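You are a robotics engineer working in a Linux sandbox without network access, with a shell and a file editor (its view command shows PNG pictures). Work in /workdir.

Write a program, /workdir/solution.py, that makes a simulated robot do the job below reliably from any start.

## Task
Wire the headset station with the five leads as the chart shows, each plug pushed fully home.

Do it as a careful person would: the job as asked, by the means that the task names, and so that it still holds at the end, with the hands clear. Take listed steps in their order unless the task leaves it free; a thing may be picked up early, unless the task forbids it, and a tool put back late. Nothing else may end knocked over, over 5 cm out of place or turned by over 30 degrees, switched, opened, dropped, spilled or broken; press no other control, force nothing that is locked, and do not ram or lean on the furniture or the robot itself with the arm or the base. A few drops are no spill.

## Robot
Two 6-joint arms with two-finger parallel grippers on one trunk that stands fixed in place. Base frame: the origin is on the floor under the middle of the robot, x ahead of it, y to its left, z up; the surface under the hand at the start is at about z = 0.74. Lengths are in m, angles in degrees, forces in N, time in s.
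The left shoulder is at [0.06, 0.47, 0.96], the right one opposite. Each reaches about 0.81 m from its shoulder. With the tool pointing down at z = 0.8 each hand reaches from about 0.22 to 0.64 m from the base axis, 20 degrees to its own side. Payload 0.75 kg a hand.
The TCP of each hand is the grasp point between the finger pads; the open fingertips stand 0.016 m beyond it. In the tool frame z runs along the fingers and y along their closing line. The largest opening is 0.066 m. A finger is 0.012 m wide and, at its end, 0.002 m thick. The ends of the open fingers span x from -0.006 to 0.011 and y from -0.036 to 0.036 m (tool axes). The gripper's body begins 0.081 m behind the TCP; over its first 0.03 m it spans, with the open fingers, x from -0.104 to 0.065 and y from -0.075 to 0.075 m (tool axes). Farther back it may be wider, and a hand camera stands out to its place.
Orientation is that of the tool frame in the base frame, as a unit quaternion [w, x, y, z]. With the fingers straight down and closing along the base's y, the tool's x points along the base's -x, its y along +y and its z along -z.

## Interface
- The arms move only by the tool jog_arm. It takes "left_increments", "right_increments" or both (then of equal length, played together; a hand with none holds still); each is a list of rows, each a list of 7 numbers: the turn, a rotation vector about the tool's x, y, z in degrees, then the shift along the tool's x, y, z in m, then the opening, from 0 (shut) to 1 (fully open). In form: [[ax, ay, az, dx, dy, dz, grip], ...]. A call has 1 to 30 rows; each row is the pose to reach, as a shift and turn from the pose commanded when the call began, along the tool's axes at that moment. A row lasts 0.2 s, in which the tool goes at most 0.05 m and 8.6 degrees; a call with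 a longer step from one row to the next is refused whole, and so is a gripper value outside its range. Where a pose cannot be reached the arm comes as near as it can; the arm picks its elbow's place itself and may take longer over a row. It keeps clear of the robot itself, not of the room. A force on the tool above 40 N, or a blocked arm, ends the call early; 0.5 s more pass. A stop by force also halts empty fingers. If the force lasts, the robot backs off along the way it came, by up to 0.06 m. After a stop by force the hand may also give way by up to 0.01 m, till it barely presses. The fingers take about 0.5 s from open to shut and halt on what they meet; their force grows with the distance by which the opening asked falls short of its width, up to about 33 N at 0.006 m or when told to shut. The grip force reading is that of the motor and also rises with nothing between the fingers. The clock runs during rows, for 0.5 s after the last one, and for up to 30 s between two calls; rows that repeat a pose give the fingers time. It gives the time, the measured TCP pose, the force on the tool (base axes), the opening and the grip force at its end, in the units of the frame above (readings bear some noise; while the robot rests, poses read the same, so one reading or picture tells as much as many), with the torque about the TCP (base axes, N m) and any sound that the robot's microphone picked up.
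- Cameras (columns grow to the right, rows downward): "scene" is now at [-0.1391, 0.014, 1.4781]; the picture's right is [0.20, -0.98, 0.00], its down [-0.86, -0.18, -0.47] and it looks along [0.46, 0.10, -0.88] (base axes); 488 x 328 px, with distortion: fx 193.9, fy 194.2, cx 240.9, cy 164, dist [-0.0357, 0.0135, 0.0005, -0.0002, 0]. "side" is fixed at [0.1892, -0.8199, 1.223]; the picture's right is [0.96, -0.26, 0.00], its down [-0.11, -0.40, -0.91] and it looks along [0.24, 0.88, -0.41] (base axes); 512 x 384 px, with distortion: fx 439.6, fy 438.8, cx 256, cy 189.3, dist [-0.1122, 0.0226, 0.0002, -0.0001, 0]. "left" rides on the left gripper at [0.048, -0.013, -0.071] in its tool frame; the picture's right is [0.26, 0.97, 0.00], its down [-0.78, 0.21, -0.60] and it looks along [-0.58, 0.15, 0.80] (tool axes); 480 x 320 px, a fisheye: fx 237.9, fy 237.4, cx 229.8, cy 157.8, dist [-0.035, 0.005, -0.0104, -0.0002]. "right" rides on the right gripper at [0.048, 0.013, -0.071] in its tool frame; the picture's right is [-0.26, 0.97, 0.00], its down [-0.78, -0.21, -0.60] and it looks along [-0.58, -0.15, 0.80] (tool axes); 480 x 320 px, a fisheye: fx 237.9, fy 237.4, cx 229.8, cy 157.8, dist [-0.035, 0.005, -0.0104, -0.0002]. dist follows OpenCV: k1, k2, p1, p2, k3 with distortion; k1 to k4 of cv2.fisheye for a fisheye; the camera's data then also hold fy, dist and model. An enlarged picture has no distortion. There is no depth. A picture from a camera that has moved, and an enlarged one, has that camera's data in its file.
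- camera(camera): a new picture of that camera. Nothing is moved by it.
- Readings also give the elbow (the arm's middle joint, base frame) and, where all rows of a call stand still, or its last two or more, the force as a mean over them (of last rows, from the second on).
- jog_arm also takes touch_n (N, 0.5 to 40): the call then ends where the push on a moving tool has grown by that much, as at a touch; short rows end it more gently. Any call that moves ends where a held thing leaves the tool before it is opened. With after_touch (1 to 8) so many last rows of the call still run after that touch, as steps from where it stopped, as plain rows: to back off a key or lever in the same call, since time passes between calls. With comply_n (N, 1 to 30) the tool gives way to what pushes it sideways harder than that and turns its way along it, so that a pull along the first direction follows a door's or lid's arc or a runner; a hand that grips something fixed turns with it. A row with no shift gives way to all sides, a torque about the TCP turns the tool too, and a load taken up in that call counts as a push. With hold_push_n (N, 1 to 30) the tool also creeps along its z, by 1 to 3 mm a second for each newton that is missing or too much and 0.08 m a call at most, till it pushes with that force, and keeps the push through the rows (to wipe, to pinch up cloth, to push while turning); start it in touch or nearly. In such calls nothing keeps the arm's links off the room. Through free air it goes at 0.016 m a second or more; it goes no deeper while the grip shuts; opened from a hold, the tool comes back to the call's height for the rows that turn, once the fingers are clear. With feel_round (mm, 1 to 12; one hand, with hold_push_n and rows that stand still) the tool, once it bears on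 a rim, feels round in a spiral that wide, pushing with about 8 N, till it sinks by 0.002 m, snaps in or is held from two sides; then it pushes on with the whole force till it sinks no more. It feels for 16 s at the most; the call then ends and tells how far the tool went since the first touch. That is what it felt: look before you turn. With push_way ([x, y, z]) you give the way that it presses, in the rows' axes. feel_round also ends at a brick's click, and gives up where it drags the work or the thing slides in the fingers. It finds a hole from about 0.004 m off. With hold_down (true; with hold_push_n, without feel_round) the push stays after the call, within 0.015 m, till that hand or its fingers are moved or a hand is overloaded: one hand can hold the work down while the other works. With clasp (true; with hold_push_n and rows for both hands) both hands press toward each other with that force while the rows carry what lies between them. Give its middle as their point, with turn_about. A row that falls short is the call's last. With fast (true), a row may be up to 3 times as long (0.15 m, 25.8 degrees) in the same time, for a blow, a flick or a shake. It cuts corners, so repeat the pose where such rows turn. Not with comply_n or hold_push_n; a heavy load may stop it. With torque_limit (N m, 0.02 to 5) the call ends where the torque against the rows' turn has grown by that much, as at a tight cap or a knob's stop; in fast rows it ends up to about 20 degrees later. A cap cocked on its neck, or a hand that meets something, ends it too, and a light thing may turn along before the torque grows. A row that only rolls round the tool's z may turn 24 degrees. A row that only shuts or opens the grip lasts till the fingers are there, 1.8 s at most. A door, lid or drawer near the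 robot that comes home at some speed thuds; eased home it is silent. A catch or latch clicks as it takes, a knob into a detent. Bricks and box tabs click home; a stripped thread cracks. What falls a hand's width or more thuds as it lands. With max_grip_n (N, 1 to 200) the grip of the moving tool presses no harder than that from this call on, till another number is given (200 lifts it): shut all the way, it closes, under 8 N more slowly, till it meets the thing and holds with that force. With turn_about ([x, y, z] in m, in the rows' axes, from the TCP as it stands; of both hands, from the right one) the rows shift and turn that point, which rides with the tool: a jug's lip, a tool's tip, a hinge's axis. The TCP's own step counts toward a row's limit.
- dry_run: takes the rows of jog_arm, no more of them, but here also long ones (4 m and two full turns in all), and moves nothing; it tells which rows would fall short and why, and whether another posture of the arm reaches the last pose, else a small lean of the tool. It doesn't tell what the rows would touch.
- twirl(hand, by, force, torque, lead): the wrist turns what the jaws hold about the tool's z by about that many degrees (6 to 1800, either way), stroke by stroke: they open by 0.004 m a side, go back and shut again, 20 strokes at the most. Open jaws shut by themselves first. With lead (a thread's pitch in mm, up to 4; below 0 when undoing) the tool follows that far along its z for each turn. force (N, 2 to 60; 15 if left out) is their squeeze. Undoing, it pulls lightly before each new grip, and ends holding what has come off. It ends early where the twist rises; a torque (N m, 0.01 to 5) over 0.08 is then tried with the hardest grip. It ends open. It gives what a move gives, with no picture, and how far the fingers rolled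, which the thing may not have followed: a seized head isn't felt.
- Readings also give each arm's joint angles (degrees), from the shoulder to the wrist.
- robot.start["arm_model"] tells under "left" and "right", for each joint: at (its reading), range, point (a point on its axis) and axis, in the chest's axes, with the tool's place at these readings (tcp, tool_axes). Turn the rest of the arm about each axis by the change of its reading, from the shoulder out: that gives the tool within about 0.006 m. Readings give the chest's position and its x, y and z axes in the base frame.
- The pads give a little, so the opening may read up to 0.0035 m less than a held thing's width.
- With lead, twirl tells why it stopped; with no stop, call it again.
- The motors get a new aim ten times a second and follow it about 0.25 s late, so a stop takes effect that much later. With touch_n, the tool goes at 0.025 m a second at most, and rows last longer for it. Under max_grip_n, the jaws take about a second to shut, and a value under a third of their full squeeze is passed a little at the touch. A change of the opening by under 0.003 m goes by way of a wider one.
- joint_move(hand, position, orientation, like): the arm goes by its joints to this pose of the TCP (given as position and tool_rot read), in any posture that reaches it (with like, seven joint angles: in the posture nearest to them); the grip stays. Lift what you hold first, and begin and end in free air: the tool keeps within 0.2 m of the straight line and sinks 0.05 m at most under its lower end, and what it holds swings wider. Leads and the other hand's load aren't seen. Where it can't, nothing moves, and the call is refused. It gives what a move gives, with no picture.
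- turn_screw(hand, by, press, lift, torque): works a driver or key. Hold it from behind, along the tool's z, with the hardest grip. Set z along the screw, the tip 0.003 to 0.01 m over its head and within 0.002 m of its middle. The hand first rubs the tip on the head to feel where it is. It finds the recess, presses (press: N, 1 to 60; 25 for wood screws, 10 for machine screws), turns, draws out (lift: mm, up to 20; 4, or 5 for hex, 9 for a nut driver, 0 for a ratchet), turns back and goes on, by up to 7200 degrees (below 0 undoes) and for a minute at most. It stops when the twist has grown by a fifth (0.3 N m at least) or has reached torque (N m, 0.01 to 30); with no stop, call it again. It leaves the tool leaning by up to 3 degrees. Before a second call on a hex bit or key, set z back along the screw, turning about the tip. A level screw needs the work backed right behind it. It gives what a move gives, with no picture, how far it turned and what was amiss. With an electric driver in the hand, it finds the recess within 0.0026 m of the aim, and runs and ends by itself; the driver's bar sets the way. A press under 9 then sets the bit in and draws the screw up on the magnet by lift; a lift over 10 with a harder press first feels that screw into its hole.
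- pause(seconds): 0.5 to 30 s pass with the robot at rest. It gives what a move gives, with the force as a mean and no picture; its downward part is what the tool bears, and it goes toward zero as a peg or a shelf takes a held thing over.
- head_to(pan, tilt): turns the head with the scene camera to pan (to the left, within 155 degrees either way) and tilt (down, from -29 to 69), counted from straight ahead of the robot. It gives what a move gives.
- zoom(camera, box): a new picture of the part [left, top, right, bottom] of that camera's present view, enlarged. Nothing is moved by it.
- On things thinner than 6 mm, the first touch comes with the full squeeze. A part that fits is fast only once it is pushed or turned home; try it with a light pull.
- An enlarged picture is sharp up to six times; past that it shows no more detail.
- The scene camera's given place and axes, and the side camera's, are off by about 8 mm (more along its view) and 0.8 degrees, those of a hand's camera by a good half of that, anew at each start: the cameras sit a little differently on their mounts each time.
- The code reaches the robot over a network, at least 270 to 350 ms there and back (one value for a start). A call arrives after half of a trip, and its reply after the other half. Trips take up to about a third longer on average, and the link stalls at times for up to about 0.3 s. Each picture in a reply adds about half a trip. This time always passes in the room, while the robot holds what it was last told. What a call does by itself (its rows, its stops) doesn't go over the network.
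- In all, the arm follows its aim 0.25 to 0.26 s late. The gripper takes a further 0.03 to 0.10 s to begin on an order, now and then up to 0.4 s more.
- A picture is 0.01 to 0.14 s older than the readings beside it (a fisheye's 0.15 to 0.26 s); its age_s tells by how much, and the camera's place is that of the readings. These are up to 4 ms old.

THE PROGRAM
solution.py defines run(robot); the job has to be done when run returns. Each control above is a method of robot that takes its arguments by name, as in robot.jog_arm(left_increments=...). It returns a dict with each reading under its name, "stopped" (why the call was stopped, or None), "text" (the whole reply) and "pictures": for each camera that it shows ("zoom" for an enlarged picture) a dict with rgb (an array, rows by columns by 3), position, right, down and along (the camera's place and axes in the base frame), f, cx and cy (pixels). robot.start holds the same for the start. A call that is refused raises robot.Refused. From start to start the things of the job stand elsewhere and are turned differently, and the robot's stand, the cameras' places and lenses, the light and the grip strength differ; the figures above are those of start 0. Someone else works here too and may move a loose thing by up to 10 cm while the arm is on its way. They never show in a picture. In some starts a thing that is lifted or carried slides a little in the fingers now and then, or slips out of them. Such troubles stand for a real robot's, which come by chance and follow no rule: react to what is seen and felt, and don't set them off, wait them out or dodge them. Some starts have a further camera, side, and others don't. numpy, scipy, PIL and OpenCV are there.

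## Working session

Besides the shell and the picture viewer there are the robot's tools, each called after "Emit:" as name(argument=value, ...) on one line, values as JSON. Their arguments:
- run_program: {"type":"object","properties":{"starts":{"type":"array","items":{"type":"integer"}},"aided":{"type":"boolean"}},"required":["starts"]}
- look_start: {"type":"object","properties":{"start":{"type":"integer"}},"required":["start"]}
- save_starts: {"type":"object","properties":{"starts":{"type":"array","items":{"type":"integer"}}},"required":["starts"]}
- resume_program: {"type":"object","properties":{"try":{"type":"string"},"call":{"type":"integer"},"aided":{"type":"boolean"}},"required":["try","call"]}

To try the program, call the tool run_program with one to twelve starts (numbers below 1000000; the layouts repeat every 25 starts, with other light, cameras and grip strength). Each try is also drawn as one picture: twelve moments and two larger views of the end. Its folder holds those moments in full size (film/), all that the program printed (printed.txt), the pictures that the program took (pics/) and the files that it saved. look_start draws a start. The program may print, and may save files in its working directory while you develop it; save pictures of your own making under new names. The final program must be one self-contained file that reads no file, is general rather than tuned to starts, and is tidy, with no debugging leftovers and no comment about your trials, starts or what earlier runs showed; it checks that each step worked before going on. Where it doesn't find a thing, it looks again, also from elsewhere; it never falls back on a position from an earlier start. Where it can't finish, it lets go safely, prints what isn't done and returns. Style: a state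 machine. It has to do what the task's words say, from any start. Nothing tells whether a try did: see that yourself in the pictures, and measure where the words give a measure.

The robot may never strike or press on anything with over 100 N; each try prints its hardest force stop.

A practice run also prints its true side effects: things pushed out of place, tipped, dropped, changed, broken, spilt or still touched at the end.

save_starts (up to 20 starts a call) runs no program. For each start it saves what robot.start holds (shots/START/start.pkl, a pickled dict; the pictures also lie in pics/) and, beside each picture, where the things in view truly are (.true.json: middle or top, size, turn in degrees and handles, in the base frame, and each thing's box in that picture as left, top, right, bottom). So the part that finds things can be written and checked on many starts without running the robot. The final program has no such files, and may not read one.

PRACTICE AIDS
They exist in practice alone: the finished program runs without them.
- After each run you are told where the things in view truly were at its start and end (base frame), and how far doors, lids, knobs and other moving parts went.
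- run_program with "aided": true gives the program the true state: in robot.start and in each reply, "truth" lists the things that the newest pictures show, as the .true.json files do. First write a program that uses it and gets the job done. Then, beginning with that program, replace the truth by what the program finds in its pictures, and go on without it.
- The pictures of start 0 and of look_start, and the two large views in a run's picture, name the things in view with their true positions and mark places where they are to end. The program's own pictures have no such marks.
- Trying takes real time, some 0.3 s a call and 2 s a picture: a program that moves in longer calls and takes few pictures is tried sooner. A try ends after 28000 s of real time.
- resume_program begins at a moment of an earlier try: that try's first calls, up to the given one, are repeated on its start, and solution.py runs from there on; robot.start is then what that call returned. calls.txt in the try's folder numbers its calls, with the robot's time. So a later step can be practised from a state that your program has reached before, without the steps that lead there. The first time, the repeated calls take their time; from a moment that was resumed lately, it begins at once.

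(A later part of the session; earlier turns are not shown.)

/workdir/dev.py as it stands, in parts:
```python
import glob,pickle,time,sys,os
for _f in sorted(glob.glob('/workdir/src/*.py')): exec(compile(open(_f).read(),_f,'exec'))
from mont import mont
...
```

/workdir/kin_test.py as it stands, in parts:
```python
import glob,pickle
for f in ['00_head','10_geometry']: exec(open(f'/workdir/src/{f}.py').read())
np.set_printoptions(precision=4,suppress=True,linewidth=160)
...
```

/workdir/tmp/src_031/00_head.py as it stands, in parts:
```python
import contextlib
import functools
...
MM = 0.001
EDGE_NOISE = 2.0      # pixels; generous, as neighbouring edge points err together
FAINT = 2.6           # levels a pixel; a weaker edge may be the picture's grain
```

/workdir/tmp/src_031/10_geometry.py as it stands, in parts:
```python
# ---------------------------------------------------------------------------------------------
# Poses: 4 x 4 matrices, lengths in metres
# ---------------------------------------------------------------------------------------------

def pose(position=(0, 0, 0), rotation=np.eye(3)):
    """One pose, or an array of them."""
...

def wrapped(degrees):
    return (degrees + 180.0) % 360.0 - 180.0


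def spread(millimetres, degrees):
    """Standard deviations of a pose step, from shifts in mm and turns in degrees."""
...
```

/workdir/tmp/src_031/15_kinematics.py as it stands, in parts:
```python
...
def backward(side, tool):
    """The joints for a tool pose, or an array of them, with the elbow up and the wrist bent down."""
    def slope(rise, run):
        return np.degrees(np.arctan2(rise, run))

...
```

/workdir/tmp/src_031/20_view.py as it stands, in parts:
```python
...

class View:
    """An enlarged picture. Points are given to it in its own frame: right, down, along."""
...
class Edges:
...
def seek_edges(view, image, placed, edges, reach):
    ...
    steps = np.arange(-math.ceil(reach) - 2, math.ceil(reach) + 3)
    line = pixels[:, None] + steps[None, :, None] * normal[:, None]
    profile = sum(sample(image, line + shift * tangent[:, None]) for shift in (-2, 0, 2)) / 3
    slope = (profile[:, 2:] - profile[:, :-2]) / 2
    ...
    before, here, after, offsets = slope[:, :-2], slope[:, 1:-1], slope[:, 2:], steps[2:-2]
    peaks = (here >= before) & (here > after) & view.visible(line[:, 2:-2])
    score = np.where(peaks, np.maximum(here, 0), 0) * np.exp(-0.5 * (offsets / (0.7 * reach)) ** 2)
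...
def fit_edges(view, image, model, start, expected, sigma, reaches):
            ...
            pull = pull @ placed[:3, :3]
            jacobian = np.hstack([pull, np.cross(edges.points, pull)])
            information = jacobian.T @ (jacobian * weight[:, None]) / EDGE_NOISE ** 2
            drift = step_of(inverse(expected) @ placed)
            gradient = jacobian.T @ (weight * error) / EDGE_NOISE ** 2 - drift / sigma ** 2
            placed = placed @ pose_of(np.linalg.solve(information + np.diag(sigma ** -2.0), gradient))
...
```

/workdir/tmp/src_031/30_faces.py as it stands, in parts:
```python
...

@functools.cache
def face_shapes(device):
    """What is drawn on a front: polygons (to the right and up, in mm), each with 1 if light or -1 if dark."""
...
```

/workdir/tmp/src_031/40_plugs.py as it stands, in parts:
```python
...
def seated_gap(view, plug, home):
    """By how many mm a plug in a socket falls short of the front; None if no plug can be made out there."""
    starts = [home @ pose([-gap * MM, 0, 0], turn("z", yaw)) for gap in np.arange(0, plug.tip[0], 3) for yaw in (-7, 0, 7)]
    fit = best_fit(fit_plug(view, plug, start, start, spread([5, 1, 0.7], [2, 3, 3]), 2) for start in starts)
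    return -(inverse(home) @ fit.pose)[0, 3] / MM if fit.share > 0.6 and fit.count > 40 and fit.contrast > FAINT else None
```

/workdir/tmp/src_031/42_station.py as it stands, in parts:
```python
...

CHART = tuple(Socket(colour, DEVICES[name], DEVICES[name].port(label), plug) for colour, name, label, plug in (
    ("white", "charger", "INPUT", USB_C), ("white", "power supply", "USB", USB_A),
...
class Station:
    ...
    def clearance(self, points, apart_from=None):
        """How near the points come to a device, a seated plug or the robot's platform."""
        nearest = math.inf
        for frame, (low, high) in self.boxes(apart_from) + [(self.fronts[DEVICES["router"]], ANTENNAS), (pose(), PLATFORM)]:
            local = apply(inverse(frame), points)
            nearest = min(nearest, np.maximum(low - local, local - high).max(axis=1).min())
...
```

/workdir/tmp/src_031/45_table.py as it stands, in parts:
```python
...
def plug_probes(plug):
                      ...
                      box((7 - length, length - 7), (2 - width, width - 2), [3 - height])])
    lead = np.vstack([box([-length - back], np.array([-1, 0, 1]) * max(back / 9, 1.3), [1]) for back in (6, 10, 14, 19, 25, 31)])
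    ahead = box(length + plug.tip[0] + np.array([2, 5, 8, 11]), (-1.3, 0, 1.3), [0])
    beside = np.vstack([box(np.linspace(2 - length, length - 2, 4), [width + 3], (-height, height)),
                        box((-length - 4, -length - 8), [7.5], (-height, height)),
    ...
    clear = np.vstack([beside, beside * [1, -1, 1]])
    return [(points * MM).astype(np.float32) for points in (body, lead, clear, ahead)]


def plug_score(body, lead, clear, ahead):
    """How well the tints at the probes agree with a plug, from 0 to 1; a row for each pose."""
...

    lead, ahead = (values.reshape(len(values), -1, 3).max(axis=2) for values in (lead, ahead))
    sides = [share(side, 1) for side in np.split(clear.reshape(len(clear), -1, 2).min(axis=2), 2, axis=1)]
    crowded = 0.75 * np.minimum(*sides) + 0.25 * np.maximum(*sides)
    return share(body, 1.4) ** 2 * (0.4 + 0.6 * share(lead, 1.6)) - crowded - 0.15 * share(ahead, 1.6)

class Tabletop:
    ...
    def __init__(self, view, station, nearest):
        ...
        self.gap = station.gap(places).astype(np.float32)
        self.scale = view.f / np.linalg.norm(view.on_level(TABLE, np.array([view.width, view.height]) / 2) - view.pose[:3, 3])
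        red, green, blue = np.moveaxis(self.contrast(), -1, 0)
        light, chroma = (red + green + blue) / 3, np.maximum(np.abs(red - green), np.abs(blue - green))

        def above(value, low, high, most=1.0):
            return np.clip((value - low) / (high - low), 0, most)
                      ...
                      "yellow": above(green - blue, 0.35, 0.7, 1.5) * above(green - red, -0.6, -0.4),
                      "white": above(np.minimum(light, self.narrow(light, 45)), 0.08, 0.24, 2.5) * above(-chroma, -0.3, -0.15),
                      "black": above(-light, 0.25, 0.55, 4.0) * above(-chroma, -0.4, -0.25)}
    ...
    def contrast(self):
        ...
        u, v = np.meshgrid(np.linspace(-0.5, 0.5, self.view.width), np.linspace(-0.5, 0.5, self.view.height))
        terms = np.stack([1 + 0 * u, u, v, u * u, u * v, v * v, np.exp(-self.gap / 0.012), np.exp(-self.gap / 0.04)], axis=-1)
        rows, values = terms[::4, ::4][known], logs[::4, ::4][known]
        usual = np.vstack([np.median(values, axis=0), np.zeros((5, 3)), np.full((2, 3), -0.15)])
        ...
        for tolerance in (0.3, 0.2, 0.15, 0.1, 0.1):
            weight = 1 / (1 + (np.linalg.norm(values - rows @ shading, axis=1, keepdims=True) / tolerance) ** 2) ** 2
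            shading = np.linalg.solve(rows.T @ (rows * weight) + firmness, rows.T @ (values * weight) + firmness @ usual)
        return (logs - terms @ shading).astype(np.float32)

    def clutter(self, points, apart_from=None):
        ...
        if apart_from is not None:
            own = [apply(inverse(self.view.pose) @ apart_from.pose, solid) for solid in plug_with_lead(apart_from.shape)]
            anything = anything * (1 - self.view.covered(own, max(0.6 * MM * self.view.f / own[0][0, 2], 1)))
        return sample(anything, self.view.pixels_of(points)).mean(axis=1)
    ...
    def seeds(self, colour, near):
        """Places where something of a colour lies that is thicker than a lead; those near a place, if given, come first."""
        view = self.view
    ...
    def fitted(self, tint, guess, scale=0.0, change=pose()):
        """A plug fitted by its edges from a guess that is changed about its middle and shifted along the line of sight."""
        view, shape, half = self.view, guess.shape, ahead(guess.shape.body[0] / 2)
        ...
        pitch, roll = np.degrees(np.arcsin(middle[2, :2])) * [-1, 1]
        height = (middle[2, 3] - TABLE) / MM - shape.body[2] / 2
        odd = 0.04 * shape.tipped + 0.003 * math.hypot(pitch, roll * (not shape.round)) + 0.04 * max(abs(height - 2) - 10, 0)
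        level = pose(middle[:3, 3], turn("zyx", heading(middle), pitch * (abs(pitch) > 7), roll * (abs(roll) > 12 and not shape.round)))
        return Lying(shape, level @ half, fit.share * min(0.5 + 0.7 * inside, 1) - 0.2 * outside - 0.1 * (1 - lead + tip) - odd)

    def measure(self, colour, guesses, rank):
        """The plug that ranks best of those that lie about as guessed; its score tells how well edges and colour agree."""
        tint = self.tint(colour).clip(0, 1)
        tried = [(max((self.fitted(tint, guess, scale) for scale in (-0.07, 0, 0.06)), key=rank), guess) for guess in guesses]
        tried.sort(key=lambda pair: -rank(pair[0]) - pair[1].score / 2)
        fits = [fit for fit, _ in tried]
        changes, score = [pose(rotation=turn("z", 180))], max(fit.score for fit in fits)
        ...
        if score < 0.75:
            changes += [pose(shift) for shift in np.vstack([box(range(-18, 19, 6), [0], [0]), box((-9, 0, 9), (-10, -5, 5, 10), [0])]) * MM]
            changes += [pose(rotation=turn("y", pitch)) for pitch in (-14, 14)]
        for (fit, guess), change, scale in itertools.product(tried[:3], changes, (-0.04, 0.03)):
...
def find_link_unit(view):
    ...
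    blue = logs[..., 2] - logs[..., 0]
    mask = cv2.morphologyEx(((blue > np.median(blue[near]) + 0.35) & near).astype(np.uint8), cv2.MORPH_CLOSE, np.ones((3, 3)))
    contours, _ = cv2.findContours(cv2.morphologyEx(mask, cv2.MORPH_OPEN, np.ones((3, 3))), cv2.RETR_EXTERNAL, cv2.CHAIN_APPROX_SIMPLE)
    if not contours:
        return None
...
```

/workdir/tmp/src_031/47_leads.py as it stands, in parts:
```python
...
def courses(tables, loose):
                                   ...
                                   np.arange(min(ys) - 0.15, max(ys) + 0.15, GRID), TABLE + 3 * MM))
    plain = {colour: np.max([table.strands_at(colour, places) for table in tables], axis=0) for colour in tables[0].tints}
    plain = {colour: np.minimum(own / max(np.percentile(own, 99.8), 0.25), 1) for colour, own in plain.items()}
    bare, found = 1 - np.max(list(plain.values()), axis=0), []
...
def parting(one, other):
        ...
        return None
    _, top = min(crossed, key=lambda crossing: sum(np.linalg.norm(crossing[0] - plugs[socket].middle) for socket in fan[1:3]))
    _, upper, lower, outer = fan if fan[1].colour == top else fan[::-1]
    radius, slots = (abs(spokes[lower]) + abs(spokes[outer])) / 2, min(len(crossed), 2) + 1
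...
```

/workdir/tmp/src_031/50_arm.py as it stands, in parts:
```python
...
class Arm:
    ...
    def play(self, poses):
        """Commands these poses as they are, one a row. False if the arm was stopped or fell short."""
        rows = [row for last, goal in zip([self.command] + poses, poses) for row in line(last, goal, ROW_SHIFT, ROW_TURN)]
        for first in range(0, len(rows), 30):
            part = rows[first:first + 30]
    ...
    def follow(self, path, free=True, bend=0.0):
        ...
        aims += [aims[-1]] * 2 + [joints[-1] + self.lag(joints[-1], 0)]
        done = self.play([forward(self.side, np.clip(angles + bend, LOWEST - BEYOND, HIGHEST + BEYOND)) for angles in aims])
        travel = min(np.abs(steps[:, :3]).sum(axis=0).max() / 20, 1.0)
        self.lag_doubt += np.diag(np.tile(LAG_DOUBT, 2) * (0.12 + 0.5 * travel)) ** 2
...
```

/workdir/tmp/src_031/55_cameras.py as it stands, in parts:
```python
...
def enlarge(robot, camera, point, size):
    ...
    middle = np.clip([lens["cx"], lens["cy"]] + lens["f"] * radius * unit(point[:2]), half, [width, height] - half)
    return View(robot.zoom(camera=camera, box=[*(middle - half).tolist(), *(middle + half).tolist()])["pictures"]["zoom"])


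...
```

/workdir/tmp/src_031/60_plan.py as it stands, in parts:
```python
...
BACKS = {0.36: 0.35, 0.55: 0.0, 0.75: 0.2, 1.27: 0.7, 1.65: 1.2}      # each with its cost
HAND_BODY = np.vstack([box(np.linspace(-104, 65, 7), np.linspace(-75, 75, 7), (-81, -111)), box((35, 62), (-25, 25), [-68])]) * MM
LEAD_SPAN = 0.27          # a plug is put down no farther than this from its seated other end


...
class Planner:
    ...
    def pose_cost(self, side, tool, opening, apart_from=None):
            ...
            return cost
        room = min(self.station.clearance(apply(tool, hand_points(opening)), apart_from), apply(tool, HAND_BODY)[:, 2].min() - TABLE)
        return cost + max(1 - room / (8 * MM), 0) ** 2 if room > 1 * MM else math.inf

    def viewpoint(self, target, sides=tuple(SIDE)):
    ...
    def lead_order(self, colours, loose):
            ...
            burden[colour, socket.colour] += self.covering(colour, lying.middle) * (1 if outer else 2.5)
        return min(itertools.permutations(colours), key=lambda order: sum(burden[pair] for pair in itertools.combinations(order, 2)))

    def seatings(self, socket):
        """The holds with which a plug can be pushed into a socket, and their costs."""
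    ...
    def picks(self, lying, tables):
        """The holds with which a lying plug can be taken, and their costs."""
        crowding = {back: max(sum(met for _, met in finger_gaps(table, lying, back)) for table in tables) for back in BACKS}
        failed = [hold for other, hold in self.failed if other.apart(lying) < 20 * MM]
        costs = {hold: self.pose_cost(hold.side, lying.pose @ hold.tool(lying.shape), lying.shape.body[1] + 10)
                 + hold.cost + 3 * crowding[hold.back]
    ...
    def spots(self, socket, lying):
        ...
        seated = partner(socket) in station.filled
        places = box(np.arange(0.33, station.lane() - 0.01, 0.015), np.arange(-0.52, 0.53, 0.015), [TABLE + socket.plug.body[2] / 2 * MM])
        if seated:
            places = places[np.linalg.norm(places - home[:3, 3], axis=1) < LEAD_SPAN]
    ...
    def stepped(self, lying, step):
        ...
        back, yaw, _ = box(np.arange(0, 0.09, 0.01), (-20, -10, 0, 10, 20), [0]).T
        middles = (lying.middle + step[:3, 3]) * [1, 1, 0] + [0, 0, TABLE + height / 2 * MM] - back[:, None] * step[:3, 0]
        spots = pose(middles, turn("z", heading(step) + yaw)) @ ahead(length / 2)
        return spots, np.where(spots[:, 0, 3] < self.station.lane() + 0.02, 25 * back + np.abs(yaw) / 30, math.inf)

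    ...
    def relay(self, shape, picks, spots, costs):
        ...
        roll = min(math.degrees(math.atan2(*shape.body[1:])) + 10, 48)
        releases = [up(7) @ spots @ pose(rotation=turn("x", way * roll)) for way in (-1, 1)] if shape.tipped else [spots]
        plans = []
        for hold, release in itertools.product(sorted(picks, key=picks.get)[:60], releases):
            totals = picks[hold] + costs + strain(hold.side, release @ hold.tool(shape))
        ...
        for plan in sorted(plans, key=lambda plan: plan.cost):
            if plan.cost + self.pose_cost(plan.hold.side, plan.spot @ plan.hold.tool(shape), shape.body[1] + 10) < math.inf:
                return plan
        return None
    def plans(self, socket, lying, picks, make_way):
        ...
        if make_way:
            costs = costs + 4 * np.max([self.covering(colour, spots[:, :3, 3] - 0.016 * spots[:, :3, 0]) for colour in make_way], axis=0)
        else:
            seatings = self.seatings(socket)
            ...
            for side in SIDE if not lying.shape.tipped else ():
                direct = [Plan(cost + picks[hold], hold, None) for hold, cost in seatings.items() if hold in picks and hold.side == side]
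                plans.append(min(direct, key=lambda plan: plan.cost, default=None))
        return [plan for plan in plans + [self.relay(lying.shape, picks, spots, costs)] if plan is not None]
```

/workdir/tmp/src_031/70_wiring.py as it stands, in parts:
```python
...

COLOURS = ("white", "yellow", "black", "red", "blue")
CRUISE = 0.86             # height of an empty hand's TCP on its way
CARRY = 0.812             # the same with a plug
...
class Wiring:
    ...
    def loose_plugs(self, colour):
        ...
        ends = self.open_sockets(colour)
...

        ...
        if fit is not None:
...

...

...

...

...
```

```bash
cd /workdir; cat > tmp/tidy1.py <<'E'
import re
def sub(f, a, b):
    p='/workdir/src/'+f+'.py'; s=open(p).read()
    assert s.count(a)==1, (f, s.count(a), a[:70])
    open(p,'w').write(s.replace(a,b))

sub('00_head','import contextlib','''"""Wires the headset station: five leads, ten plugs, each pushed home till it snaps.

The head finds the row of devices and the loose plugs. The hand cameras measure sockets and plugs by fitting
models of their edges to the pictures. The class Wiring, at the end, is the state machine that does the job.
"""

import contextlib''')
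sub('00_head','''EDGE_NOISE = 2.0      # pixels; generous, as neighbouring edge points err together
FAINT = 2.6           # levels a pixel; a weaker edge may be the picture's grain

''','\n\n')
sub('20_view','''class View:''','''EDGE_NOISE = 2.0      # pixels; generous, as neighbouring edge points err together
FAINT = 2.6           # levels a pixel; a weaker edge may be the picture's grain


class View:''')
sub('10_geometry','''def wrapped(degrees):
    return (degrees + 180.0) % 360.0 - 180.0


''','')
sub('15_kinematics','''    def slope(rise, run):
        return np.degrees(np.arctan2(rise, run))''','''    def slope(rise, length):
        return np.degrees(np.arctan2(rise, length))''')
sub('20_view','''    line = pixels[:, None] + steps[None, :, None] * normal[:, None]
    profile = sum(sample(image, line + shift''','''    scan = pixels[:, None] + steps[None, :, None] * normal[:, None]
    profile = sum(sample(image, scan + shift''')
sub('20_view','view.visible(line[:, 2:-2])','view.visible(scan[:, 2:-2])')
sub('20_view','''            jacobian = np.hstack([pull, np.cross(edges.points, pull)])
            information = jacobian.T @ (jacobian * weight[:, None])''','''            slopes = np.hstack([pull, np.cross(edges.points, pull)])
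            information = slopes.T @ (slopes * weight[:, None])''')
sub('20_view','gradient = jacobian.T @','gradient = slopes.T @')
sub('40_plugs','''    starts = [home @ pose([-gap * MM, 0, 0], turn("z", yaw)) for gap in np.arange(0, plug.tip[0], 3) for yaw in (-7, 0, 7)]
''','''    starts = [home @ pose([-gap * MM, 0, 0], turn("z", yaw))
              for gap in np.arange(0, plug.tip[0], 3) for yaw in (-7, 0, 7)]
''')
sub('40_plugs','''    return -(inverse(home) @ fit.pose)[0, 3] / MM if fit.share > 0.6 and fit.count > 40 and fit.contrast > FAINT else None
''','''    made_out = fit.share > 0.6 and fit.count > 40 and fit.contrast > FAINT
    return -(inverse(home) @ fit.pose)[0, 3] / MM if made_out else None
''')
sub('42_station','''        nearest = math.inf
        for frame, (low, high) in self.boxes(apart_from) + [(self.fronts[DEVICES["router"]], ANTENNAS), (pose(), PLATFORM)]:
''','''        nearest, others = math.inf, [(self.fronts[DEVICES["router"]], ANTENNAS), (pose(), PLATFORM)]
        for frame, (low, high) in self.boxes(apart_from) + others:
''')
H='''# ---------------------------------------------------------------------------------------------
# Finding things on the table
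# ---------------------------------------------------------------------------------------------

'''
sub('42_station',H,'')
sub('45_table','@functools.cache\ndef plug_probes',H+'@functools.cache\ndef plug_probes')
sub('45_table','''    lead = np.vstack([box([-length - back], np.array([-1, 0, 1]) * max(back / 9, 1.3), [1]) for back in (6, 10, 14, 19, 25, 31)])
    ahead = box(''','''    lead = np.vstack([box([-length - back], np.array([-1, 0, 1]) * max(back / 9, 1.3), [1])
                      for back in (6, 10, 14, 19, 25, 31)])
    beyond = box(''')
sub('45_table','(body, lead, clear, ahead)]','(body, lead, clear, beyond)]')
sub('45_table','def plug_score(body, lead, clear, ahead):','def plug_score(body, lead, clear, beyond):')
sub('45_table','lead, ahead = (values.reshape(len(values), -1, 3).max(axis=2) for values in (lead, ahead))','lead, beyond = (values.reshape(len(values), -1, 3).max(axis=2) for values in (lead, beyond))')
sub('45_table','0.15 * share(ahead, 1.6)','0.15 * share(beyond, 1.6)')
sub('45_table','''        self.scale = view.f / np.linalg.norm(view.on_level(TABLE, np.array([view.width, view.height]) / 2) - view.pose[:3, 3])
''','''        middle = view.on_level(TABLE, np.array([view.width, view.height]) / 2)
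        self.scale = view.f / np.linalg.norm(middle - view.pose[:3, 3])
''')
sub('45_table','''chroma = (red + green + blue) / 3, np.maximum(np.abs(red - green), np.abs(blue - green))
''','''chroma = (red + green + blue) / 3, np.maximum(np.abs(red - green), np.abs(blue - green))
        bright = np.minimum(light, self.narrow(light, 45))
''')
sub('45_table','above(np.minimum(light, self.narrow(light, 45)), 0.08','above(bright, 0.08')
sub('45_table','''        terms = np.stack([1 + 0 * u, u, v, u * u, u * v, v * v, np.exp(-self.gap / 0.012), np.exp(-self.gap / 0.04)], axis=-1)
''','''        shades = [np.exp(-self.gap / breadth) for breadth in (0.012, 0.04)]
        terms = np.stack([np.ones_like(u), u, v, u * u, u * v, v * v, *shades], axis=-1)
''')
sub('45_table','''            weight = 1 / (1 + (np.linalg.norm(values - rows @ shading, axis=1, keepdims=True) / tolerance) ** 2) ** 2
            shading = np.linalg.solve(rows.T @ (rows * weight) + firmness, rows.T @ (values * weight) + firmness @ usual)
''','''            error = np.linalg.norm(values - rows @ shading, axis=1, keepdims=True)
            weighted = (rows / (1 + (error / tolerance) ** 2) ** 2).T
            shading = np.linalg.solve(weighted @ rows + firmness, weighted @ values + firmness @ usual)
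''')
sub('45_table','''            own = [apply(inverse(self.view.pose) @ apart_from.pose, solid) for solid in plug_with_lead(apart_from.shape)]
''','''            placed = inverse(self.view.pose) @ apart_from.pose
            own = [apply(placed, solid) for solid in plug_with_lead(apart_from.shape)]
''')
sub('45_table','"""Places where something of a colour lies that is thicker than a lead; those near a place, if given, come first."""','"""Where something of a colour lies that is thicker than a lead; first what is near a place, if given."""')
sub('45_table','"""A plug fitted by its edges from a guess that is changed about its middle and shifted along the line of sight."""','"""A plug fitted by its edges, from a guess changed about its middle and shifted along the line of sight."""')
sub('45_table','''        height = (middle[2, 3] - TABLE) / MM - shape.body[2] / 2
        odd = 0.04 * shape.tipped + 0.003 * math.hypot(pitch, roll * (not shape.round)) + 0.04 * max(abs(height - 2) - 10, 0)
        level = pose(middle[:3, 3], turn("zyx", heading(middle), pitch * (abs(pitch) > 7), roll * (abs(roll) > 12 and not shape.round)))
        return Lying(shape, level @ half, fit.share * min(0.5 + 0.7 * inside, 1) - 0.2 * outside - 0.1 * (1 - lead + tip) - odd)
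''','''        roll *= not shape.round
        height = (middle[2, 3] - TABLE) / MM - shape.body[2] / 2
        odd = 0.04 * shape.tipped + 0.003 * math.hypot(pitch, roll) + 0.04 * max(abs(height - 2) - 10, 0)
        score = fit.share * min(0.5 + 0.7 * inside, 1) - 0.2 * outside - 0.1 * (1 - lead + tip) - odd
        turned = turn("zyx", heading(middle), pitch * (abs(pitch) > 7), roll * (abs(roll) > 12))
        return Lying(shape, pose(middle[:3, 3], turned) @ half, score)
''')
sub('45_table','"""The plug that ranks best of those that lie about as guessed; its score tells how well edges and colour agree."""','"""The best ranking plug that lies about as guessed; its score tells how well edges and colour agree."""')
sub('45_table','''        tried = [(max((self.fitted(tint, guess, scale) for scale in (-0.07, 0, 0.06)), key=rank), guess) for guess in guesses]
''','''        tried = [(max((self.fitted(tint, guess, scale) for scale in (-0.07, 0, 0.06)), key=rank), guess)
                 for guess in guesses]
''')
sub('45_table','''            changes += [pose(shift) for shift in np.vstack([box(range(-18, 19, 6), [0], [0]), box((-9, 0, 9), (-10, -5, 5, 10), [0])]) * MM]
''','''            changes += [ahead(shift) for shift in range(-18, 19, 6)]
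            changes += [pose(shift) for shift in box((-9, 0, 9), (-10, -5, 5, 10), [0]) * MM]
''')
sub('45_table','''    mask = cv2.morphologyEx(((blue > np.median(blue[near]) + 0.35) & near).astype(np.uint8), cv2.MORPH_CLOSE, np.ones((3, 3)))
    contours, _ = cv2.findContours(cv2.morphologyEx(mask, cv2.MORPH_OPEN, np.ones((3, 3))), cv2.RETR_EXTERNAL, cv2.CHAIN_APPROX_SIMPLE)
''','''    mask = ((blue > np.median(blue[near]) + 0.35) & near).astype(np.uint8)
    for operation in (cv2.MORPH_CLOSE, cv2.MORPH_OPEN):
        mask = cv2.morphologyEx(mask, operation, np.ones((3, 3)))
    contours, _ = cv2.findContours(mask, cv2.RETR_EXTERNAL, cv2.CHAIN_APPROX_SIMPLE)
''')
sub('47_leads','''    plain = {colour: np.max([table.strands_at(colour, places) for table in tables], axis=0) for colour in tables[0].tints}
''','''    plain = {colour: np.max([table.strands_at(colour, places) for table in tables], axis=0) for colour in COLOURS}
''')
sub('70_wiring','''COLOURS = ("white", "yellow", "black", "red", "blue")
''','')
sub('42_station','''CHART = tuple(''','''COLOURS = ("white", "yellow", "black", "red", "blue")
CHART = tuple(''')
sub('47_leads','''    _, top = min(crossed, key=lambda crossing: sum(np.linalg.norm(crossing[0] - plugs[socket].middle) for socket in fan[1:3]))
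''','''    inner = np.array([plugs[socket].middle for socket in fan[1:3]])
    _, top = min(crossed, key=lambda crossing: np.linalg.norm(inner - crossing[0], axis=1).sum())
''')
sub('50_arm','''        rows = [row for last, goal in zip([self.command] + poses, poses) for row in line(last, goal, ROW_SHIFT, ROW_TURN)]
''','''        rows = [row for leg in itertools.pairwise([self.command] + poses) for row in line(*leg, ROW_SHIFT, ROW_TURN)]
''')
sub('50_arm','''        done = self.play([forward(self.side, np.clip(angles + bend, LOWEST - BEYOND, HIGHEST + BEYOND)) for angles in aims])
''','''        aims = np.clip(np.array(aims) + bend, LOWEST - BEYOND, HIGHEST + BEYOND)
        done = self.play([forward(self.side, angles) for angles in aims])
''')
sub('55_cameras','''    return View(robot.zoom(camera=camera, box=[*(middle - half).tolist(), *(middle + half).tolist()])["pictures"]["zoom"])
''','''    reply = robot.zoom(camera=camera, box=[*(middle - half).tolist(), *(middle + half).tolist()])
    return View(reply["pictures"]["zoom"])
''')
sub('60_plan','''HAND_BODY = np.vstack([box(np.linspace(-104, 65, 7), np.linspace(-75, 75, 7), (-81, -111)), box((35, 62), (-25, 25), [-68])]) * MM
''','''HAND_BODY = np.vstack([box(np.linspace(-104, 65, 7), np.linspace(-75, 75, 7), (-81, -111)),
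                       box((35, 62), (-25, 25), [-68])]) * MM
''')
sub('60_plan','''        room = min(self.station.clearance(apply(tool, hand_points(opening)), apart_from), apply(tool, HAND_BODY)[:, 2].min() - TABLE)
''','''        room = min(self.station.clearance(apply(tool, hand_points(opening)), apart_from),
                   apply(tool, HAND_BODY)[:, 2].min() - TABLE)
''')
sub('60_plan','''        return min(itertools.permutations(colours), key=lambda order: sum(burden[pair] for pair in itertools.combinations(order, 2)))
''','''        return min(itertools.permutations(colours),
                   key=lambda order: sum(burden[pair] for pair in itertools.combinations(order, 2)))
''')
sub('60_plan','''        crowding = {back: max(sum(met for _, met in finger_gaps(table, lying, back)) for table in tables) for back in BACKS}
''','''        crowding = {back: max(sum(met for _, met in finger_gaps(table, lying, back)) for table in tables)
                    for back in BACKS}
''')
sub('60_plan','''        places = box(np.arange(0.33, station.lane() - 0.01, 0.015), np.arange(-0.52, 0.53, 0.015), [TABLE + socket.plug.body[2] / 2 * MM])
''','''        height = TABLE + socket.plug.body[2] / 2 * MM
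        places = box(np.arange(0.33, station.lane() - 0.01, 0.015), np.arange(-0.52, 0.53, 0.015), [height])
''')
sub('60_plan','''        middles = (lying.middle + step[:3, 3]) * [1, 1, 0] + [0, 0, TABLE + height / 2 * MM] - back[:, None] * step[:3, 0]
        spots = pose(middles, turn("z", heading(step) + yaw)) @ ahead(length / 2)
''','''        middle = (lying.middle + step[:3, 3]) * [1, 1, 0] + [0, 0, TABLE + height / 2 * MM]
        spots = pose(middle - back[:, None] * step[:3, 0], turn("z", heading(step) + yaw)) @ ahead(length / 2)
''')
sub('60_plan','''        releases = [up(7) @ spots @ pose(rotation=turn("x", way * roll)) for way in (-1, 1)] if shape.tipped else [spots]
        plans = []
''','''        releases, plans = [spots], []
        if shape.tipped:
            releases = [up(7) @ spots @ pose(rotation=turn("x", way * roll)) for way in (-1, 1)]
''')
sub('60_plan','''            if plan.cost + self.pose_cost(plan.hold.side, plan.spot @ plan.hold.tool(shape), shape.body[1] + 10) < math.inf:
''','''            tool = plan.spot @ plan.hold.tool(shape)
            if plan.cost + self.pose_cost(plan.hold.side, tool, shape.body[1] + 10) < math.inf:
''')
sub('60_plan','''            costs = costs + 4 * np.max([self.covering(colour, spots[:, :3, 3] - 0.016 * spots[:, :3, 0]) for colour in make_way], axis=0)
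''','''            middles = spots[:, :3, 3] - 0.016 * spots[:, :3, 0]
            costs = costs + 4 * np.max([self.covering(colour, middles) for colour in make_way], axis=0)
''')
sub('60_plan','''                direct = [Plan(cost + picks[hold], hold, None) for hold, cost in seatings.items() if hold in picks and hold.side == side]
''','''                direct = [Plan(cost + picks[hold], hold, None) for hold, cost in seatings.items()
                          if hold in picks and hold.side == side]
''')
W='70_wiring'
sub(W,'''        ends = self.open_sockets(colour)
        seen = {plug: distinct([lying for table in self.planner.tables for shape in plug.shapes() for lying in table.plugs(colour, shape)
                                if all(lying.apart(mirage) > 12 * MM for mirage in self.mirages)])[:4]
                for plug in {socket.plug for socket in ends}}
''','''        def likeliest(plug):
            views = itertools.product(self.planner.tables, plug.shapes())
            return distinct([lying for table, shape in views for lying in table.plugs(colour, shape)
                             if all(lying.apart(mirage) > 12 * MM for mirage in self.mirages)])[:4]

        ends = self.open_sockets(colour)
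        seen = {plug: likeliest(plug) for plug in {socket.plug for socket in ends}}
''')
sub(W,'''        seated = [inverse(view.pose) @ self.station.home(socket) for socket in self.station.filled if socket.device == device]
''','''        seated = [inverse(view.pose) @ self.station.home(socket)
                  for socket in self.station.filled if socket.device == device]
''')
sub(W,'''        with view.hiding([apply(inverse(hand.mount) @ self.held, solid) for solid in plug_solids(socket.plug)], view.f / 70):
''','''        plug = [apply(inverse(hand.mount) @ self.held, solid) for solid in plug_solids(socket.plug)]
        with view.hiding(plug, view.f / 70):
''')
sub(W,'''        return apply(inverse(self.station.home(self.socket)) @ self.hand.pose @ self.held, [self.socket.plug.tip[0] * MM, 0, 0]) / MM
''','''        plug = inverse(self.station.home(self.socket)) @ self.hand.pose @ self.held
        return apply(plug, [self.socket.plug.tip[0] * MM, 0, 0]) / MM
''')
sub(W,'''        return self.station.home(self.socket) @ pose(np.array([depth - self.socket.plug.tip[0], left, above]) * MM) @ inverse(self.held)
''','''        offset = np.array([depth - self.socket.plug.tip[0], left, above]) * MM
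        return self.station.home(self.socket) @ pose(offset) @ inverse(self.held)
''')
sub(W,'''                    side, tool = self.planner.viewpoint(apply(self.station.fronts[device], [-0.01, port.y * MM, 0.01]) + shift)
''','''                    target = apply(self.station.fronts[device], [-0.01, port.y * MM, 0.01])
                    side, tool = self.planner.viewpoint(target + shift)
''')
sub(W,'''        self.planner.tables = [Tabletop(self.head.look([0.41, y + shift, TABLE], 0.62), self.station, 0.275) for shift in (0.24, -0.24)]
''','''        views = [self.head.look([0.41, y + shift, TABLE], 0.62) for shift in (0.24, -0.24)]
        self.planner.tables = [Tabletop(view, self.station, 0.275) for view in views]
''')
sub(W,'''        loose = {socket: lying for colour in COLOURS if self.open_sockets(colour) for socket, lying in self.loose_plugs(colour).items()}
        moves = [parting(*pair) for pair in itertools.combinations(courses(self.planner.tables, loose), 2)]
        for self.socket, self.step in filter(None, moves if self.partings > 0 else ()):
            self.lying, self.changes = loose[self.socket], 0
            self.plan = self.make_plan(self.socket, self.lying, self.planner.picks(self.lying, self.planner.tables), ())
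            if self.plan is not None and self.misses[self.socket] < 3:
''','''        loose, tables = self.all_loose(), self.planner.tables
        moves = [parting(*pair) for pair in itertools.combinations(courses(tables, loose), 2)]
        for socket, step in filter(None, moves):
            self.socket, self.step, self.lying, self.changes = socket, step, loose[socket], 0
            self.plan = self.make_plan(socket, self.lying, self.planner.picks(self.lying, tables), ())
            if self.plan is not None and self.misses[socket] < 3 and self.partings > 0:
''')
sub(W,'''    def make_plan(self''','''    def open_colours(self):
        return [colour for colour in COLOURS if self.open_sockets(colour)]

    def all_loose(self):
        return {socket: lying for colour in self.open_colours() for socket, lying in self.loose_plugs(colour).items()}

    def make_plan(self''')
sub(W,'''        colours = [colour for colour in COLOURS if self.open_sockets(colour)]
        loose = {socket: lying for colour in colours for socket, lying in self.loose_plugs(colour).items()}
        order = self.planner.lead_order(colours, loose)
        first = min(order, key=lambda colour: (sum(self.setbacks[socket] for socket in self.open_sockets(colour)) // 5,
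                                               colour not in self.begun))
''','''        loose, planner = self.all_loose(), self.planner
        order = planner.lead_order(self.open_colours(), loose)
        first = min(order, key=lambda colour: (sum(self.setbacks[socket] for socket in self.open_sockets(colour)) // 5,
                                               colour not in self.begun))
''')
sub(W,'lying.score > 0.5 and self.planner.covering(first','lying.score > 0.5 and planner.covering(first')
sub(W,'self.planner.picks(loose[socket], self.planner.tables), make_way)','planner.picks(loose[socket], planner.tables), make_way)')
sub(W,'''            crosses = other is not None and (other.middle - loose[socket].middle)[1] * (goal[1, 3] - other.middle[1]) > 0
''','''            ys = sorted([loose[socket].middle[1], goal[1, 3]])
            crosses = other is not None and ys[0] < other.middle[1] < ys[1]
''')
sub(W,'''            hand.follow(line(hand.pose, raised, 0.003) + line(raised, pose(-0.07 * thought.pose[:3, 0]) @ raised, 0.008), False)
''','''            drawn = pose(-0.07 * thought.pose[:3, 0]) @ raised
            hand.follow(line(hand.pose, raised, 0.003) + line(raised, drawn, 0.008), False)
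''')
sub(W,'''        tools = {tilt: up(70) @ levelled(self.lying.pose) @ Hold(hand.side, tilt, 0.55).tool(self.lying.shape) for tilt in TILTS}
        hand.opening = 0.06
        hand.travel(tools[min(tools, key=lambda tilt: self.planner.pose_cost(hand.side, tools[tilt], 60) + abs(tilt - steepness) / 20)], CRUISE)
        sockets = {shape: socket for socket in self.open_sockets(self.socket.colour) + [self.socket] for shape in socket.plug.shapes()}
''','''        above = up(70) @ levelled(self.lying.pose)
        tools = {tilt: above @ Hold(hand.side, tilt, 0.55).tool(self.lying.shape) for tilt in TILTS}
        costs = {tilt: self.planner.pose_cost(hand.side, tools[tilt], 60) + abs(tilt - steepness) / 20 for tilt in TILTS}
        hand.opening = 0.06
        hand.travel(tools[min(costs, key=costs.get)], CRUISE)
        ends = self.open_sockets(self.socket.colour) + [self.socket]
        sockets = {shape: socket for socket in ends for shape in socket.plug.shapes()}
''')
sub(W,'''        plan = self.make_plan(self.socket, self.lying, self.planner.picks(self.lying, [table]), self.make_way, self.plan)
''','''        picks = self.planner.picks(self.lying, [table])
        plan = self.make_plan(self.socket, self.lying, picks, self.make_way, self.plan)
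''')
sub(W,'''        if before == (self.socket, plan.hold.side, plan.spot is None) or plan.hold.side == hand.side and plan.spot is not None:
''','''        if plan.hold.side == hand.side and (plan.spot is not None or self.socket == sighted_for):
''')
sub(W,'''        hand, before = self.hand, (self.socket, self.plan.hold.side, self.plan.spot is None)
''','''        hand, sighted_for = self.hand, self.socket if self.plan.spot is None else None
''')
sub(W,'''        plan = planner.relay(socket.plug, {self.plan.hold: 0}, spots, costs + planner.onward(socket, spots, planner.seatings(socket)))
''','''        onward = planner.onward(socket, spots, planner.seatings(socket))
        plan = planner.relay(socket.plug, {self.plan.hold: 0}, spots, costs + onward)
''')
sub(W,'''        hand.follow(line(hand.pose, up(20) @ placed @ tool, 0.008) + line(up(20) @ placed @ tool, placed @ tool, 0.004), False)
''','''        goal = placed @ tool
        hand.follow(line(hand.pose, up(20) @ goal, 0.008) + line(up(20) @ goal, goal, 0.004), False)
''')

# glyphs: wrap the long outlines
import textwrap
p='/workdir/src/25_glyphs.py'; out=[]
for l in open(p).read().split('\n'):
    m=re.match(r'    "(\w)": \((\d+), "(.*)"\),$',l)
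    if m and len(l)>120:
        head=f'    "{m[1]}": ({m[2]}, '; parts=textwrap.wrap(m[3],114-len(head))
        out+= [(head if i==0 else ' '*len(head))+'"'+s+(' "' if i<len(parts)-1 else '"),') for i,s in enumerate(parts)]
    else: out.append(l)
open(p,'w').write('\n'.join(out))
E
python3 tmp/tidy1.py && for f in src/*.py; do awk -v f=$f 'length>120 {print f":"NR": "length}' $f; done; cat src/25_glyphs.py | head -14; cat dev.py; grep -n wrapped *.py tmp/*.py | head
```

```text
src/70_wiring.py:362: 121
# The capitals of the socket labels: their advance and outlines, in hundredths of their height.
GLYPHS = {
    "A": (105, "101,0 80,0 72,26 33,26 25,0 4,0 40,100 65,100 | 52,85 38,41 67,41"),
    "B": (105, "91,9 79,3 68,0 10,0 10,100 64,100 78,96 87,90 92,81 91,67 85,58 74,53 88,48 97,38 98,22 | 71,67 "
               "71,77 65,83 31,84 31,60 61,60 66,62 | 76,36 72,41 66,43 31,44 31,16 60,16 70,18 77,25"),
    "C": (105, "68,0 45,-1 31,4 19,12 9,29 6,50 9,72 19,88 34,98 56,101 78,98 92,88 100,74 81,69 78,75 70,82 63,84 "
               "52,85 38,80 30,68 27,55 28,39 33,27 41,19 53,15 65,16 76,22 83,34 101,27 89,10 81,4"),
    "D": (105, "85,87 95,72 99,51 96,33 88,16 76,6 60,1 10,0 10,100 58,99 73,95 | 62,81 49,84 31,84 31,16 58,17 "
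               "66,21 73,31 77,43 77,62 71,73"),
    "E": (97, "10,0 10,100 88,100 88,84 31,84 31,59 84,59 84,43 31,43 31,16 91,16 91,0"),
    "I": (40, "10,0 10,100 31,100 31,0"),
    "L": (89, "84,0 10,0 10,100 31,100 31,16 84,16"),
    "N": (105, "95,0 71,0 27,77 28,0 10,0 10,100 34,100 78,22 77,100 95,100"),
    "O": (113, "107,50 103,29 93,13 77,2 56,-1 35,2 19,12 9,29 6,50 9,72 19,88 35,98 56,101 78,98 94,88 104,72 | "
import glob,pickle,time,sys,os
for _f in sorted(glob.glob('/workdir/src/*.py')): exec(compile(open(_f).read(),_f,'exec'))
from mont import mont
np.set_printoptions(precision=2,suppress=True,linewidth=200)
def load(f): return pickle.load(open(f,'rb'))
def six(T): return step_of(T)/spread(1,1)
def bgr(v,gain=1.4): return np.clip(v.rgb*gain,0,255).astype(np.uint8)[...,::-1].copy()
def draw(im,v,P,col=(0,255,0),k=1):
    for u,w in v.project(P):
        if abs(u)<5000 and abs(w)<5000: cv2.circle(im,(int(((u+.5)*k-.5)*16),int(((w+.5)*k-.5)*16)),8,col,-1,cv2.LINE_AA,4)
def loads(f):
    out=[]
    with open(f,'rb') as h:
        while True:
            try: out.append(pickle.load(h))
            except EOFError: return out
PLUGS={p.name:p for p in (USB_A,USB_C,HDMI,RJ45,BARREL)}
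def review(pk,vars_):
    v=View.__new__(View); v.__dict__.update(vars_); v.rgb=cv2.imread(pk[:-4]+'.jpg')[...,::-1].astype(np.float32)
    v.smooth=cv2.GaussianBlur(v.rgb,(0,0),0.9); v.grey=v.smooth.mean(2); v.hidden=np.unpackbits(vars_['hidden'])[:v.height*v.width].reshape(v.height,v.width).copy(); return v
def records(pat,kind):
    for f in sorted(glob.glob(f'/workdir/runs/{pat}/v/*.pkl')):
        for name,v,args,truth in loads(f):
            if name==kind: yield f,v,args,truth
def crop(im,view,P,half=90,k=2):
    u,w=view.project(P); u=int(np.clip(u,half,view.width-half)); w=int(np.clip(w,half,view.height-half))
    return im[(w-half)*k:(w+half)*k,(u-half)*k:(u+half)*k]
def show_lying(view,l,label='',gain=1.8,half=100):
    im=cv2.resize(bgr(view,gain),None,fx=2,fy=2,interpolation=cv2.INTER_CUBIC); P=inverse(view.pose)@l.pose
    draw(im,view,apply(P,plug_edges(view,l.shape,P).points),(255,0,255),2)
    im=crop(im,view,apply(inverse(view.pose),l.middle),half).copy(); cv2.putText(im,label,(4,14),0,0.5,(0,255,255),1); return im
solution.py:91:def wrapped(degrees):
solution.py:2201:    return f"true {t['name']} d{(m-t['centre'])/MM} yaw {wrapped(heading(P)-t['yaw']-90):.0f} tilt {t['tilt']}"
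xlib4.py:57:    return f"true {t['name']} d{(m-t['centre'])/MM} yaw {wrapped(heading(P)-t['yaw']-90):.0f} tilt {t['tilt']}"
xlib5.py:57:    return f"true {t['name']} d{(m-t['centre'])/MM} yaw {wrapped(heading(P)-t['yaw']-90):.0f} tilt {t['tilt']}"
tmp/ev1.py:27:    print(f.split('runs/016_start')[1][:-4].replace('/v/',' ')[:16],b.shape.name+'*'*b.shape.tipped,'%.2f'%b.score,np.round((m-t['centre'])/MM),'%.0f'%wrapped(heading(b.pose)-t['yaw']-90),'tilt',t['tilt'],'|',' '.join('%s%s:%.2f>%.2f'%(m.shape.name[-1],'*'*m.shape.tipped,a.score,m.score) for a,m in res if m is not b),'%.1fs'%(time.time()-t0))
tmp/ev4.py:19:        t=min(T,key=lambda t:np.linalg.norm(m-t['centre'])); d=(m-t['centre'])/MM; yaw=wrapped(heading(l.pose)-t['yaw']-90)
tmp/solution_028.py:91:def wrapped(degrees):
tmp/tidy1.py:23:sub('10_geometry','''def wrapped(degrees):
```

```bash
cd /workdir; python3 - <<'E'
p='src/70_wiring.py'; s=open(p).read()
a='''        costs = {tilt: self.planner.pose_cost(hand.side, tools[tilt], 60) + abs(tilt - steepness) / 20 for tilt in TILTS}
'''
b='''        costs = {tilt: self.planner.pose_cost(hand.side, tool, 60) + abs(tilt - steepness) / 20
                 for tilt, tool in tools.items()}
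'''
assert a in s; open(p,'w').write(s.replace(a,b))
for p in('xlib5.py','dev.py'):
    s=open(p).read().replace('def six(T):','def wrapped(d): return (d+180.0)%360.0-180.0\ndef six(T):'); open(p,'w').write(s)
E
cat src/*.py > solution.py; awk 'length>120' solution.py | wc -l; export OMP_NUM_THREADS=1 OPENBLAS_NUM_THREADS=1
cat > tmp/same.py <<'E'
# old vs new code on saved data
import glob,sys,time,importlib.util,pickle,numpy as np,cv2
def mod(name,d):
    open(f'/workdir/tmp/{name}.py','w').write(''.join(open(f).read() for f in sorted(glob.glob(d+'/*.py'))))
    sys.path.insert(0,'/workdir/tmp'); return __import__(name)
A=mod('old_m','/workdir/tmp/src_031'); B=mod('new_m','/workdir/src')
def loads(f):
    out=[]
    with open(f,'rb') as h:
        while True:
            try: out.append(pickle.load(h))
            except EOFError: return out
def table(M,f):
    for name,vars_,args,truth in loads(f):
        if name=='table': break
    v=M.View.__new__(M.View); v.__dict__.update(vars_); v.rgb=cv2.imread(f[:-4]+'.jpg')[...,::-1].astype(np.float32)
    v.smooth=cv2.GaussianBlur(v.rgb,(0,0),0.9); v.grey=v.smooth.mean(2); v.hidden=np.unpackbits(vars_['hidden'])[:v.height*v.width].reshape(v.height,v.width).copy()
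    st=M.Station(np.array([.6,0,.77])); st.fronts={M.DEVICES[k]:x for k,x in args[0].items()}; st.filled={M.CHART[i] for i in args[1]}; st.found=set(st.fronts)
    return M.Tabletop(v,st,args[2])
from collections import Counter
for run in('031_start52','031_start49'):
  fs=sorted(glob.glob(f'/workdir/runs/{run}/v/*_s_survey.pkl'))
  for k in(0,2,14,22):
    for M in(A,B):
        T=[table(M,f) for f in fs[k:k+2]]
        W=M.Wiring.__new__(M.Wiring); W.station=T[0].station; W.planner=M.Planner(W.station); W.planner.tables=T
        W.setbacks=Counter(); W.relays=Counter(); W.evictions=Counter(); W.misses=Counter(); W.begun=set(); W.mirages=[]; W.partings=12; W.step=None
        s=W.part() if k<4 else W.choose()
        l=T[0].measure(W.socket.colour,[W.lying],lambda l:l.score)
        print(k,s.__name__,W.socket,W.plan.hold,round(W.plan.cost,4),None if W.plan.spot is None else W.plan.spot[:2,3].round(4),round(l.score,4))
assert A.GLYPHS==B.GLYPHS
E
python3 tmp/same.py; sed -n 1,30p solution.py
```

```text
0
0 sight_socket red lead, power supply DC Hold(side='right', tilt=12, back=1.27) 1.8076 [ 0.4962 -0.2343] 0.0
0 sight_socket white lead, charger INPUT Hold(side='left', tilt=24, back=0.55) 0.1174 [0.4468 0.0255] 0.0
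2 sight_socket yellow lead, router LAN Hold(side='right', tilt=12, back=0.55) 0.1305 [ 0.4864 -0.2681] 0.0
2 sight_socket white lead, charger INPUT Hold(side='left', tilt=24, back=0.55) 0.109 [0.4469 0.0255] 0.0
14 sight_socket red lead, power supply DC Hold(side='right', tilt=6, back=0.55) 1.357 [ 0.33 -0.16] 0.0
14 sight_socket red lead, power supply DC Hold(side='right', tilt=6, back=0.55) 1.357 [ 0.33 -0.16] 0.0
22 sight_socket blue lead, mini computer USB Hold(side='left', tilt=24, back=0.55) 1.1302 [ 0.345 -0.1  ] 0.0
22 sight_socket blue lead, mini computer USB Hold(side='left', tilt=24, back=0.55) 1.1302 [ 0.345 -0.1  ] 0.0
0 sight_socket black lead, mini computer VIDEO Hold(side='left', tilt=21, back=0.75) 1.7122 [0.4439 0.0523] 0.0
0 sight_socket black lead, mini computer VIDEO Hold(side='left', tilt=21, back=0.75) 1.7122 [0.4439 0.0523] 0.0
2 sight_socket white lead, charger INPUT Hold(side='left', tilt=21, back=0.55) 0.2281 [0.4433 0.0976] 0.0
2 sight_socket white lead, charger INPUT Hold(side='left', tilt=21, back=0.55) 0.2281 [0.4433 0.0976] 0.0
14 sight_socket red lead, link unit DC Hold(side='right', tilt=6, back=0.55) 0.9948 [ 0.42  -0.385] 0.0
14 sight_socket red lead, link unit DC Hold(side='right', tilt=6, back=0.55) 0.9948 [ 0.42  -0.385] 0.0
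22 sight_socket yellow lead, mini computer LAN Hold(side='right', tilt=12, back=0.75) 0.5436 None 0.0
22 sight_socket yellow lead, mini computer LAN Hold(side='right', tilt=12, back=0.75) 0.5436 None 0.0
"""Wires the headset station: five leads, ten plugs, each pushed home till it snaps.

The head finds the row of devices and the loose plugs. The hand cameras measure sockets and plugs by fitting
models of their edges to the pictures. The class Wiring, at the end, is the state machine that does the job.
"""

import contextlib
import functools
import itertools
import math
import re
from collections import Counter
from dataclasses import dataclass, replace

import cv2
import numpy as np
from scipy import sparse
from scipy.spatial.transform import Rotation

MM = 0.001


# ---------------------------------------------------------------------------------------------
# Poses: 4 x 4 matrices, lengths in metres
# ---------------------------------------------------------------------------------------------

def pose(position=(0, 0, 0), rotation=np.eye(3)):
    """One pose, or an array of them."""
    matrix = np.zeros(np.broadcast_shapes(np.shape(position)[:-1], np.shape(rotation)[:-2]) + (4, 4))
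    matrix[..., :3, :3], matrix[..., :3, 3], matrix[..., 3, 3] = rotation, position, 1
```

```bash
cd /workdir; python3 - <<'E'
p='src/47_leads.py'; s=open(p).read()
a='''    plain = {colour: np.max([table.strands_at(colour, places) for table in tables], axis=0) for colour in COLOURS}
'''
b='''    plain = {colour: np.max([table.strands_at(colour, places) for table in tables], axis=0)
             for colour in tables[0].tints}
'''
assert a in s; open(p,'w').write(s.replace(a,b))
E
cat src/*.py > solution.py; python3 -c "import solution; print('ok')"; cp solution.py tmp/solution_032.py; cp -r src tmp/src_032; df -h /workdir | tail -1
```

```text
ok
/dev/vda        252G  5.0G   77G   7% /
```

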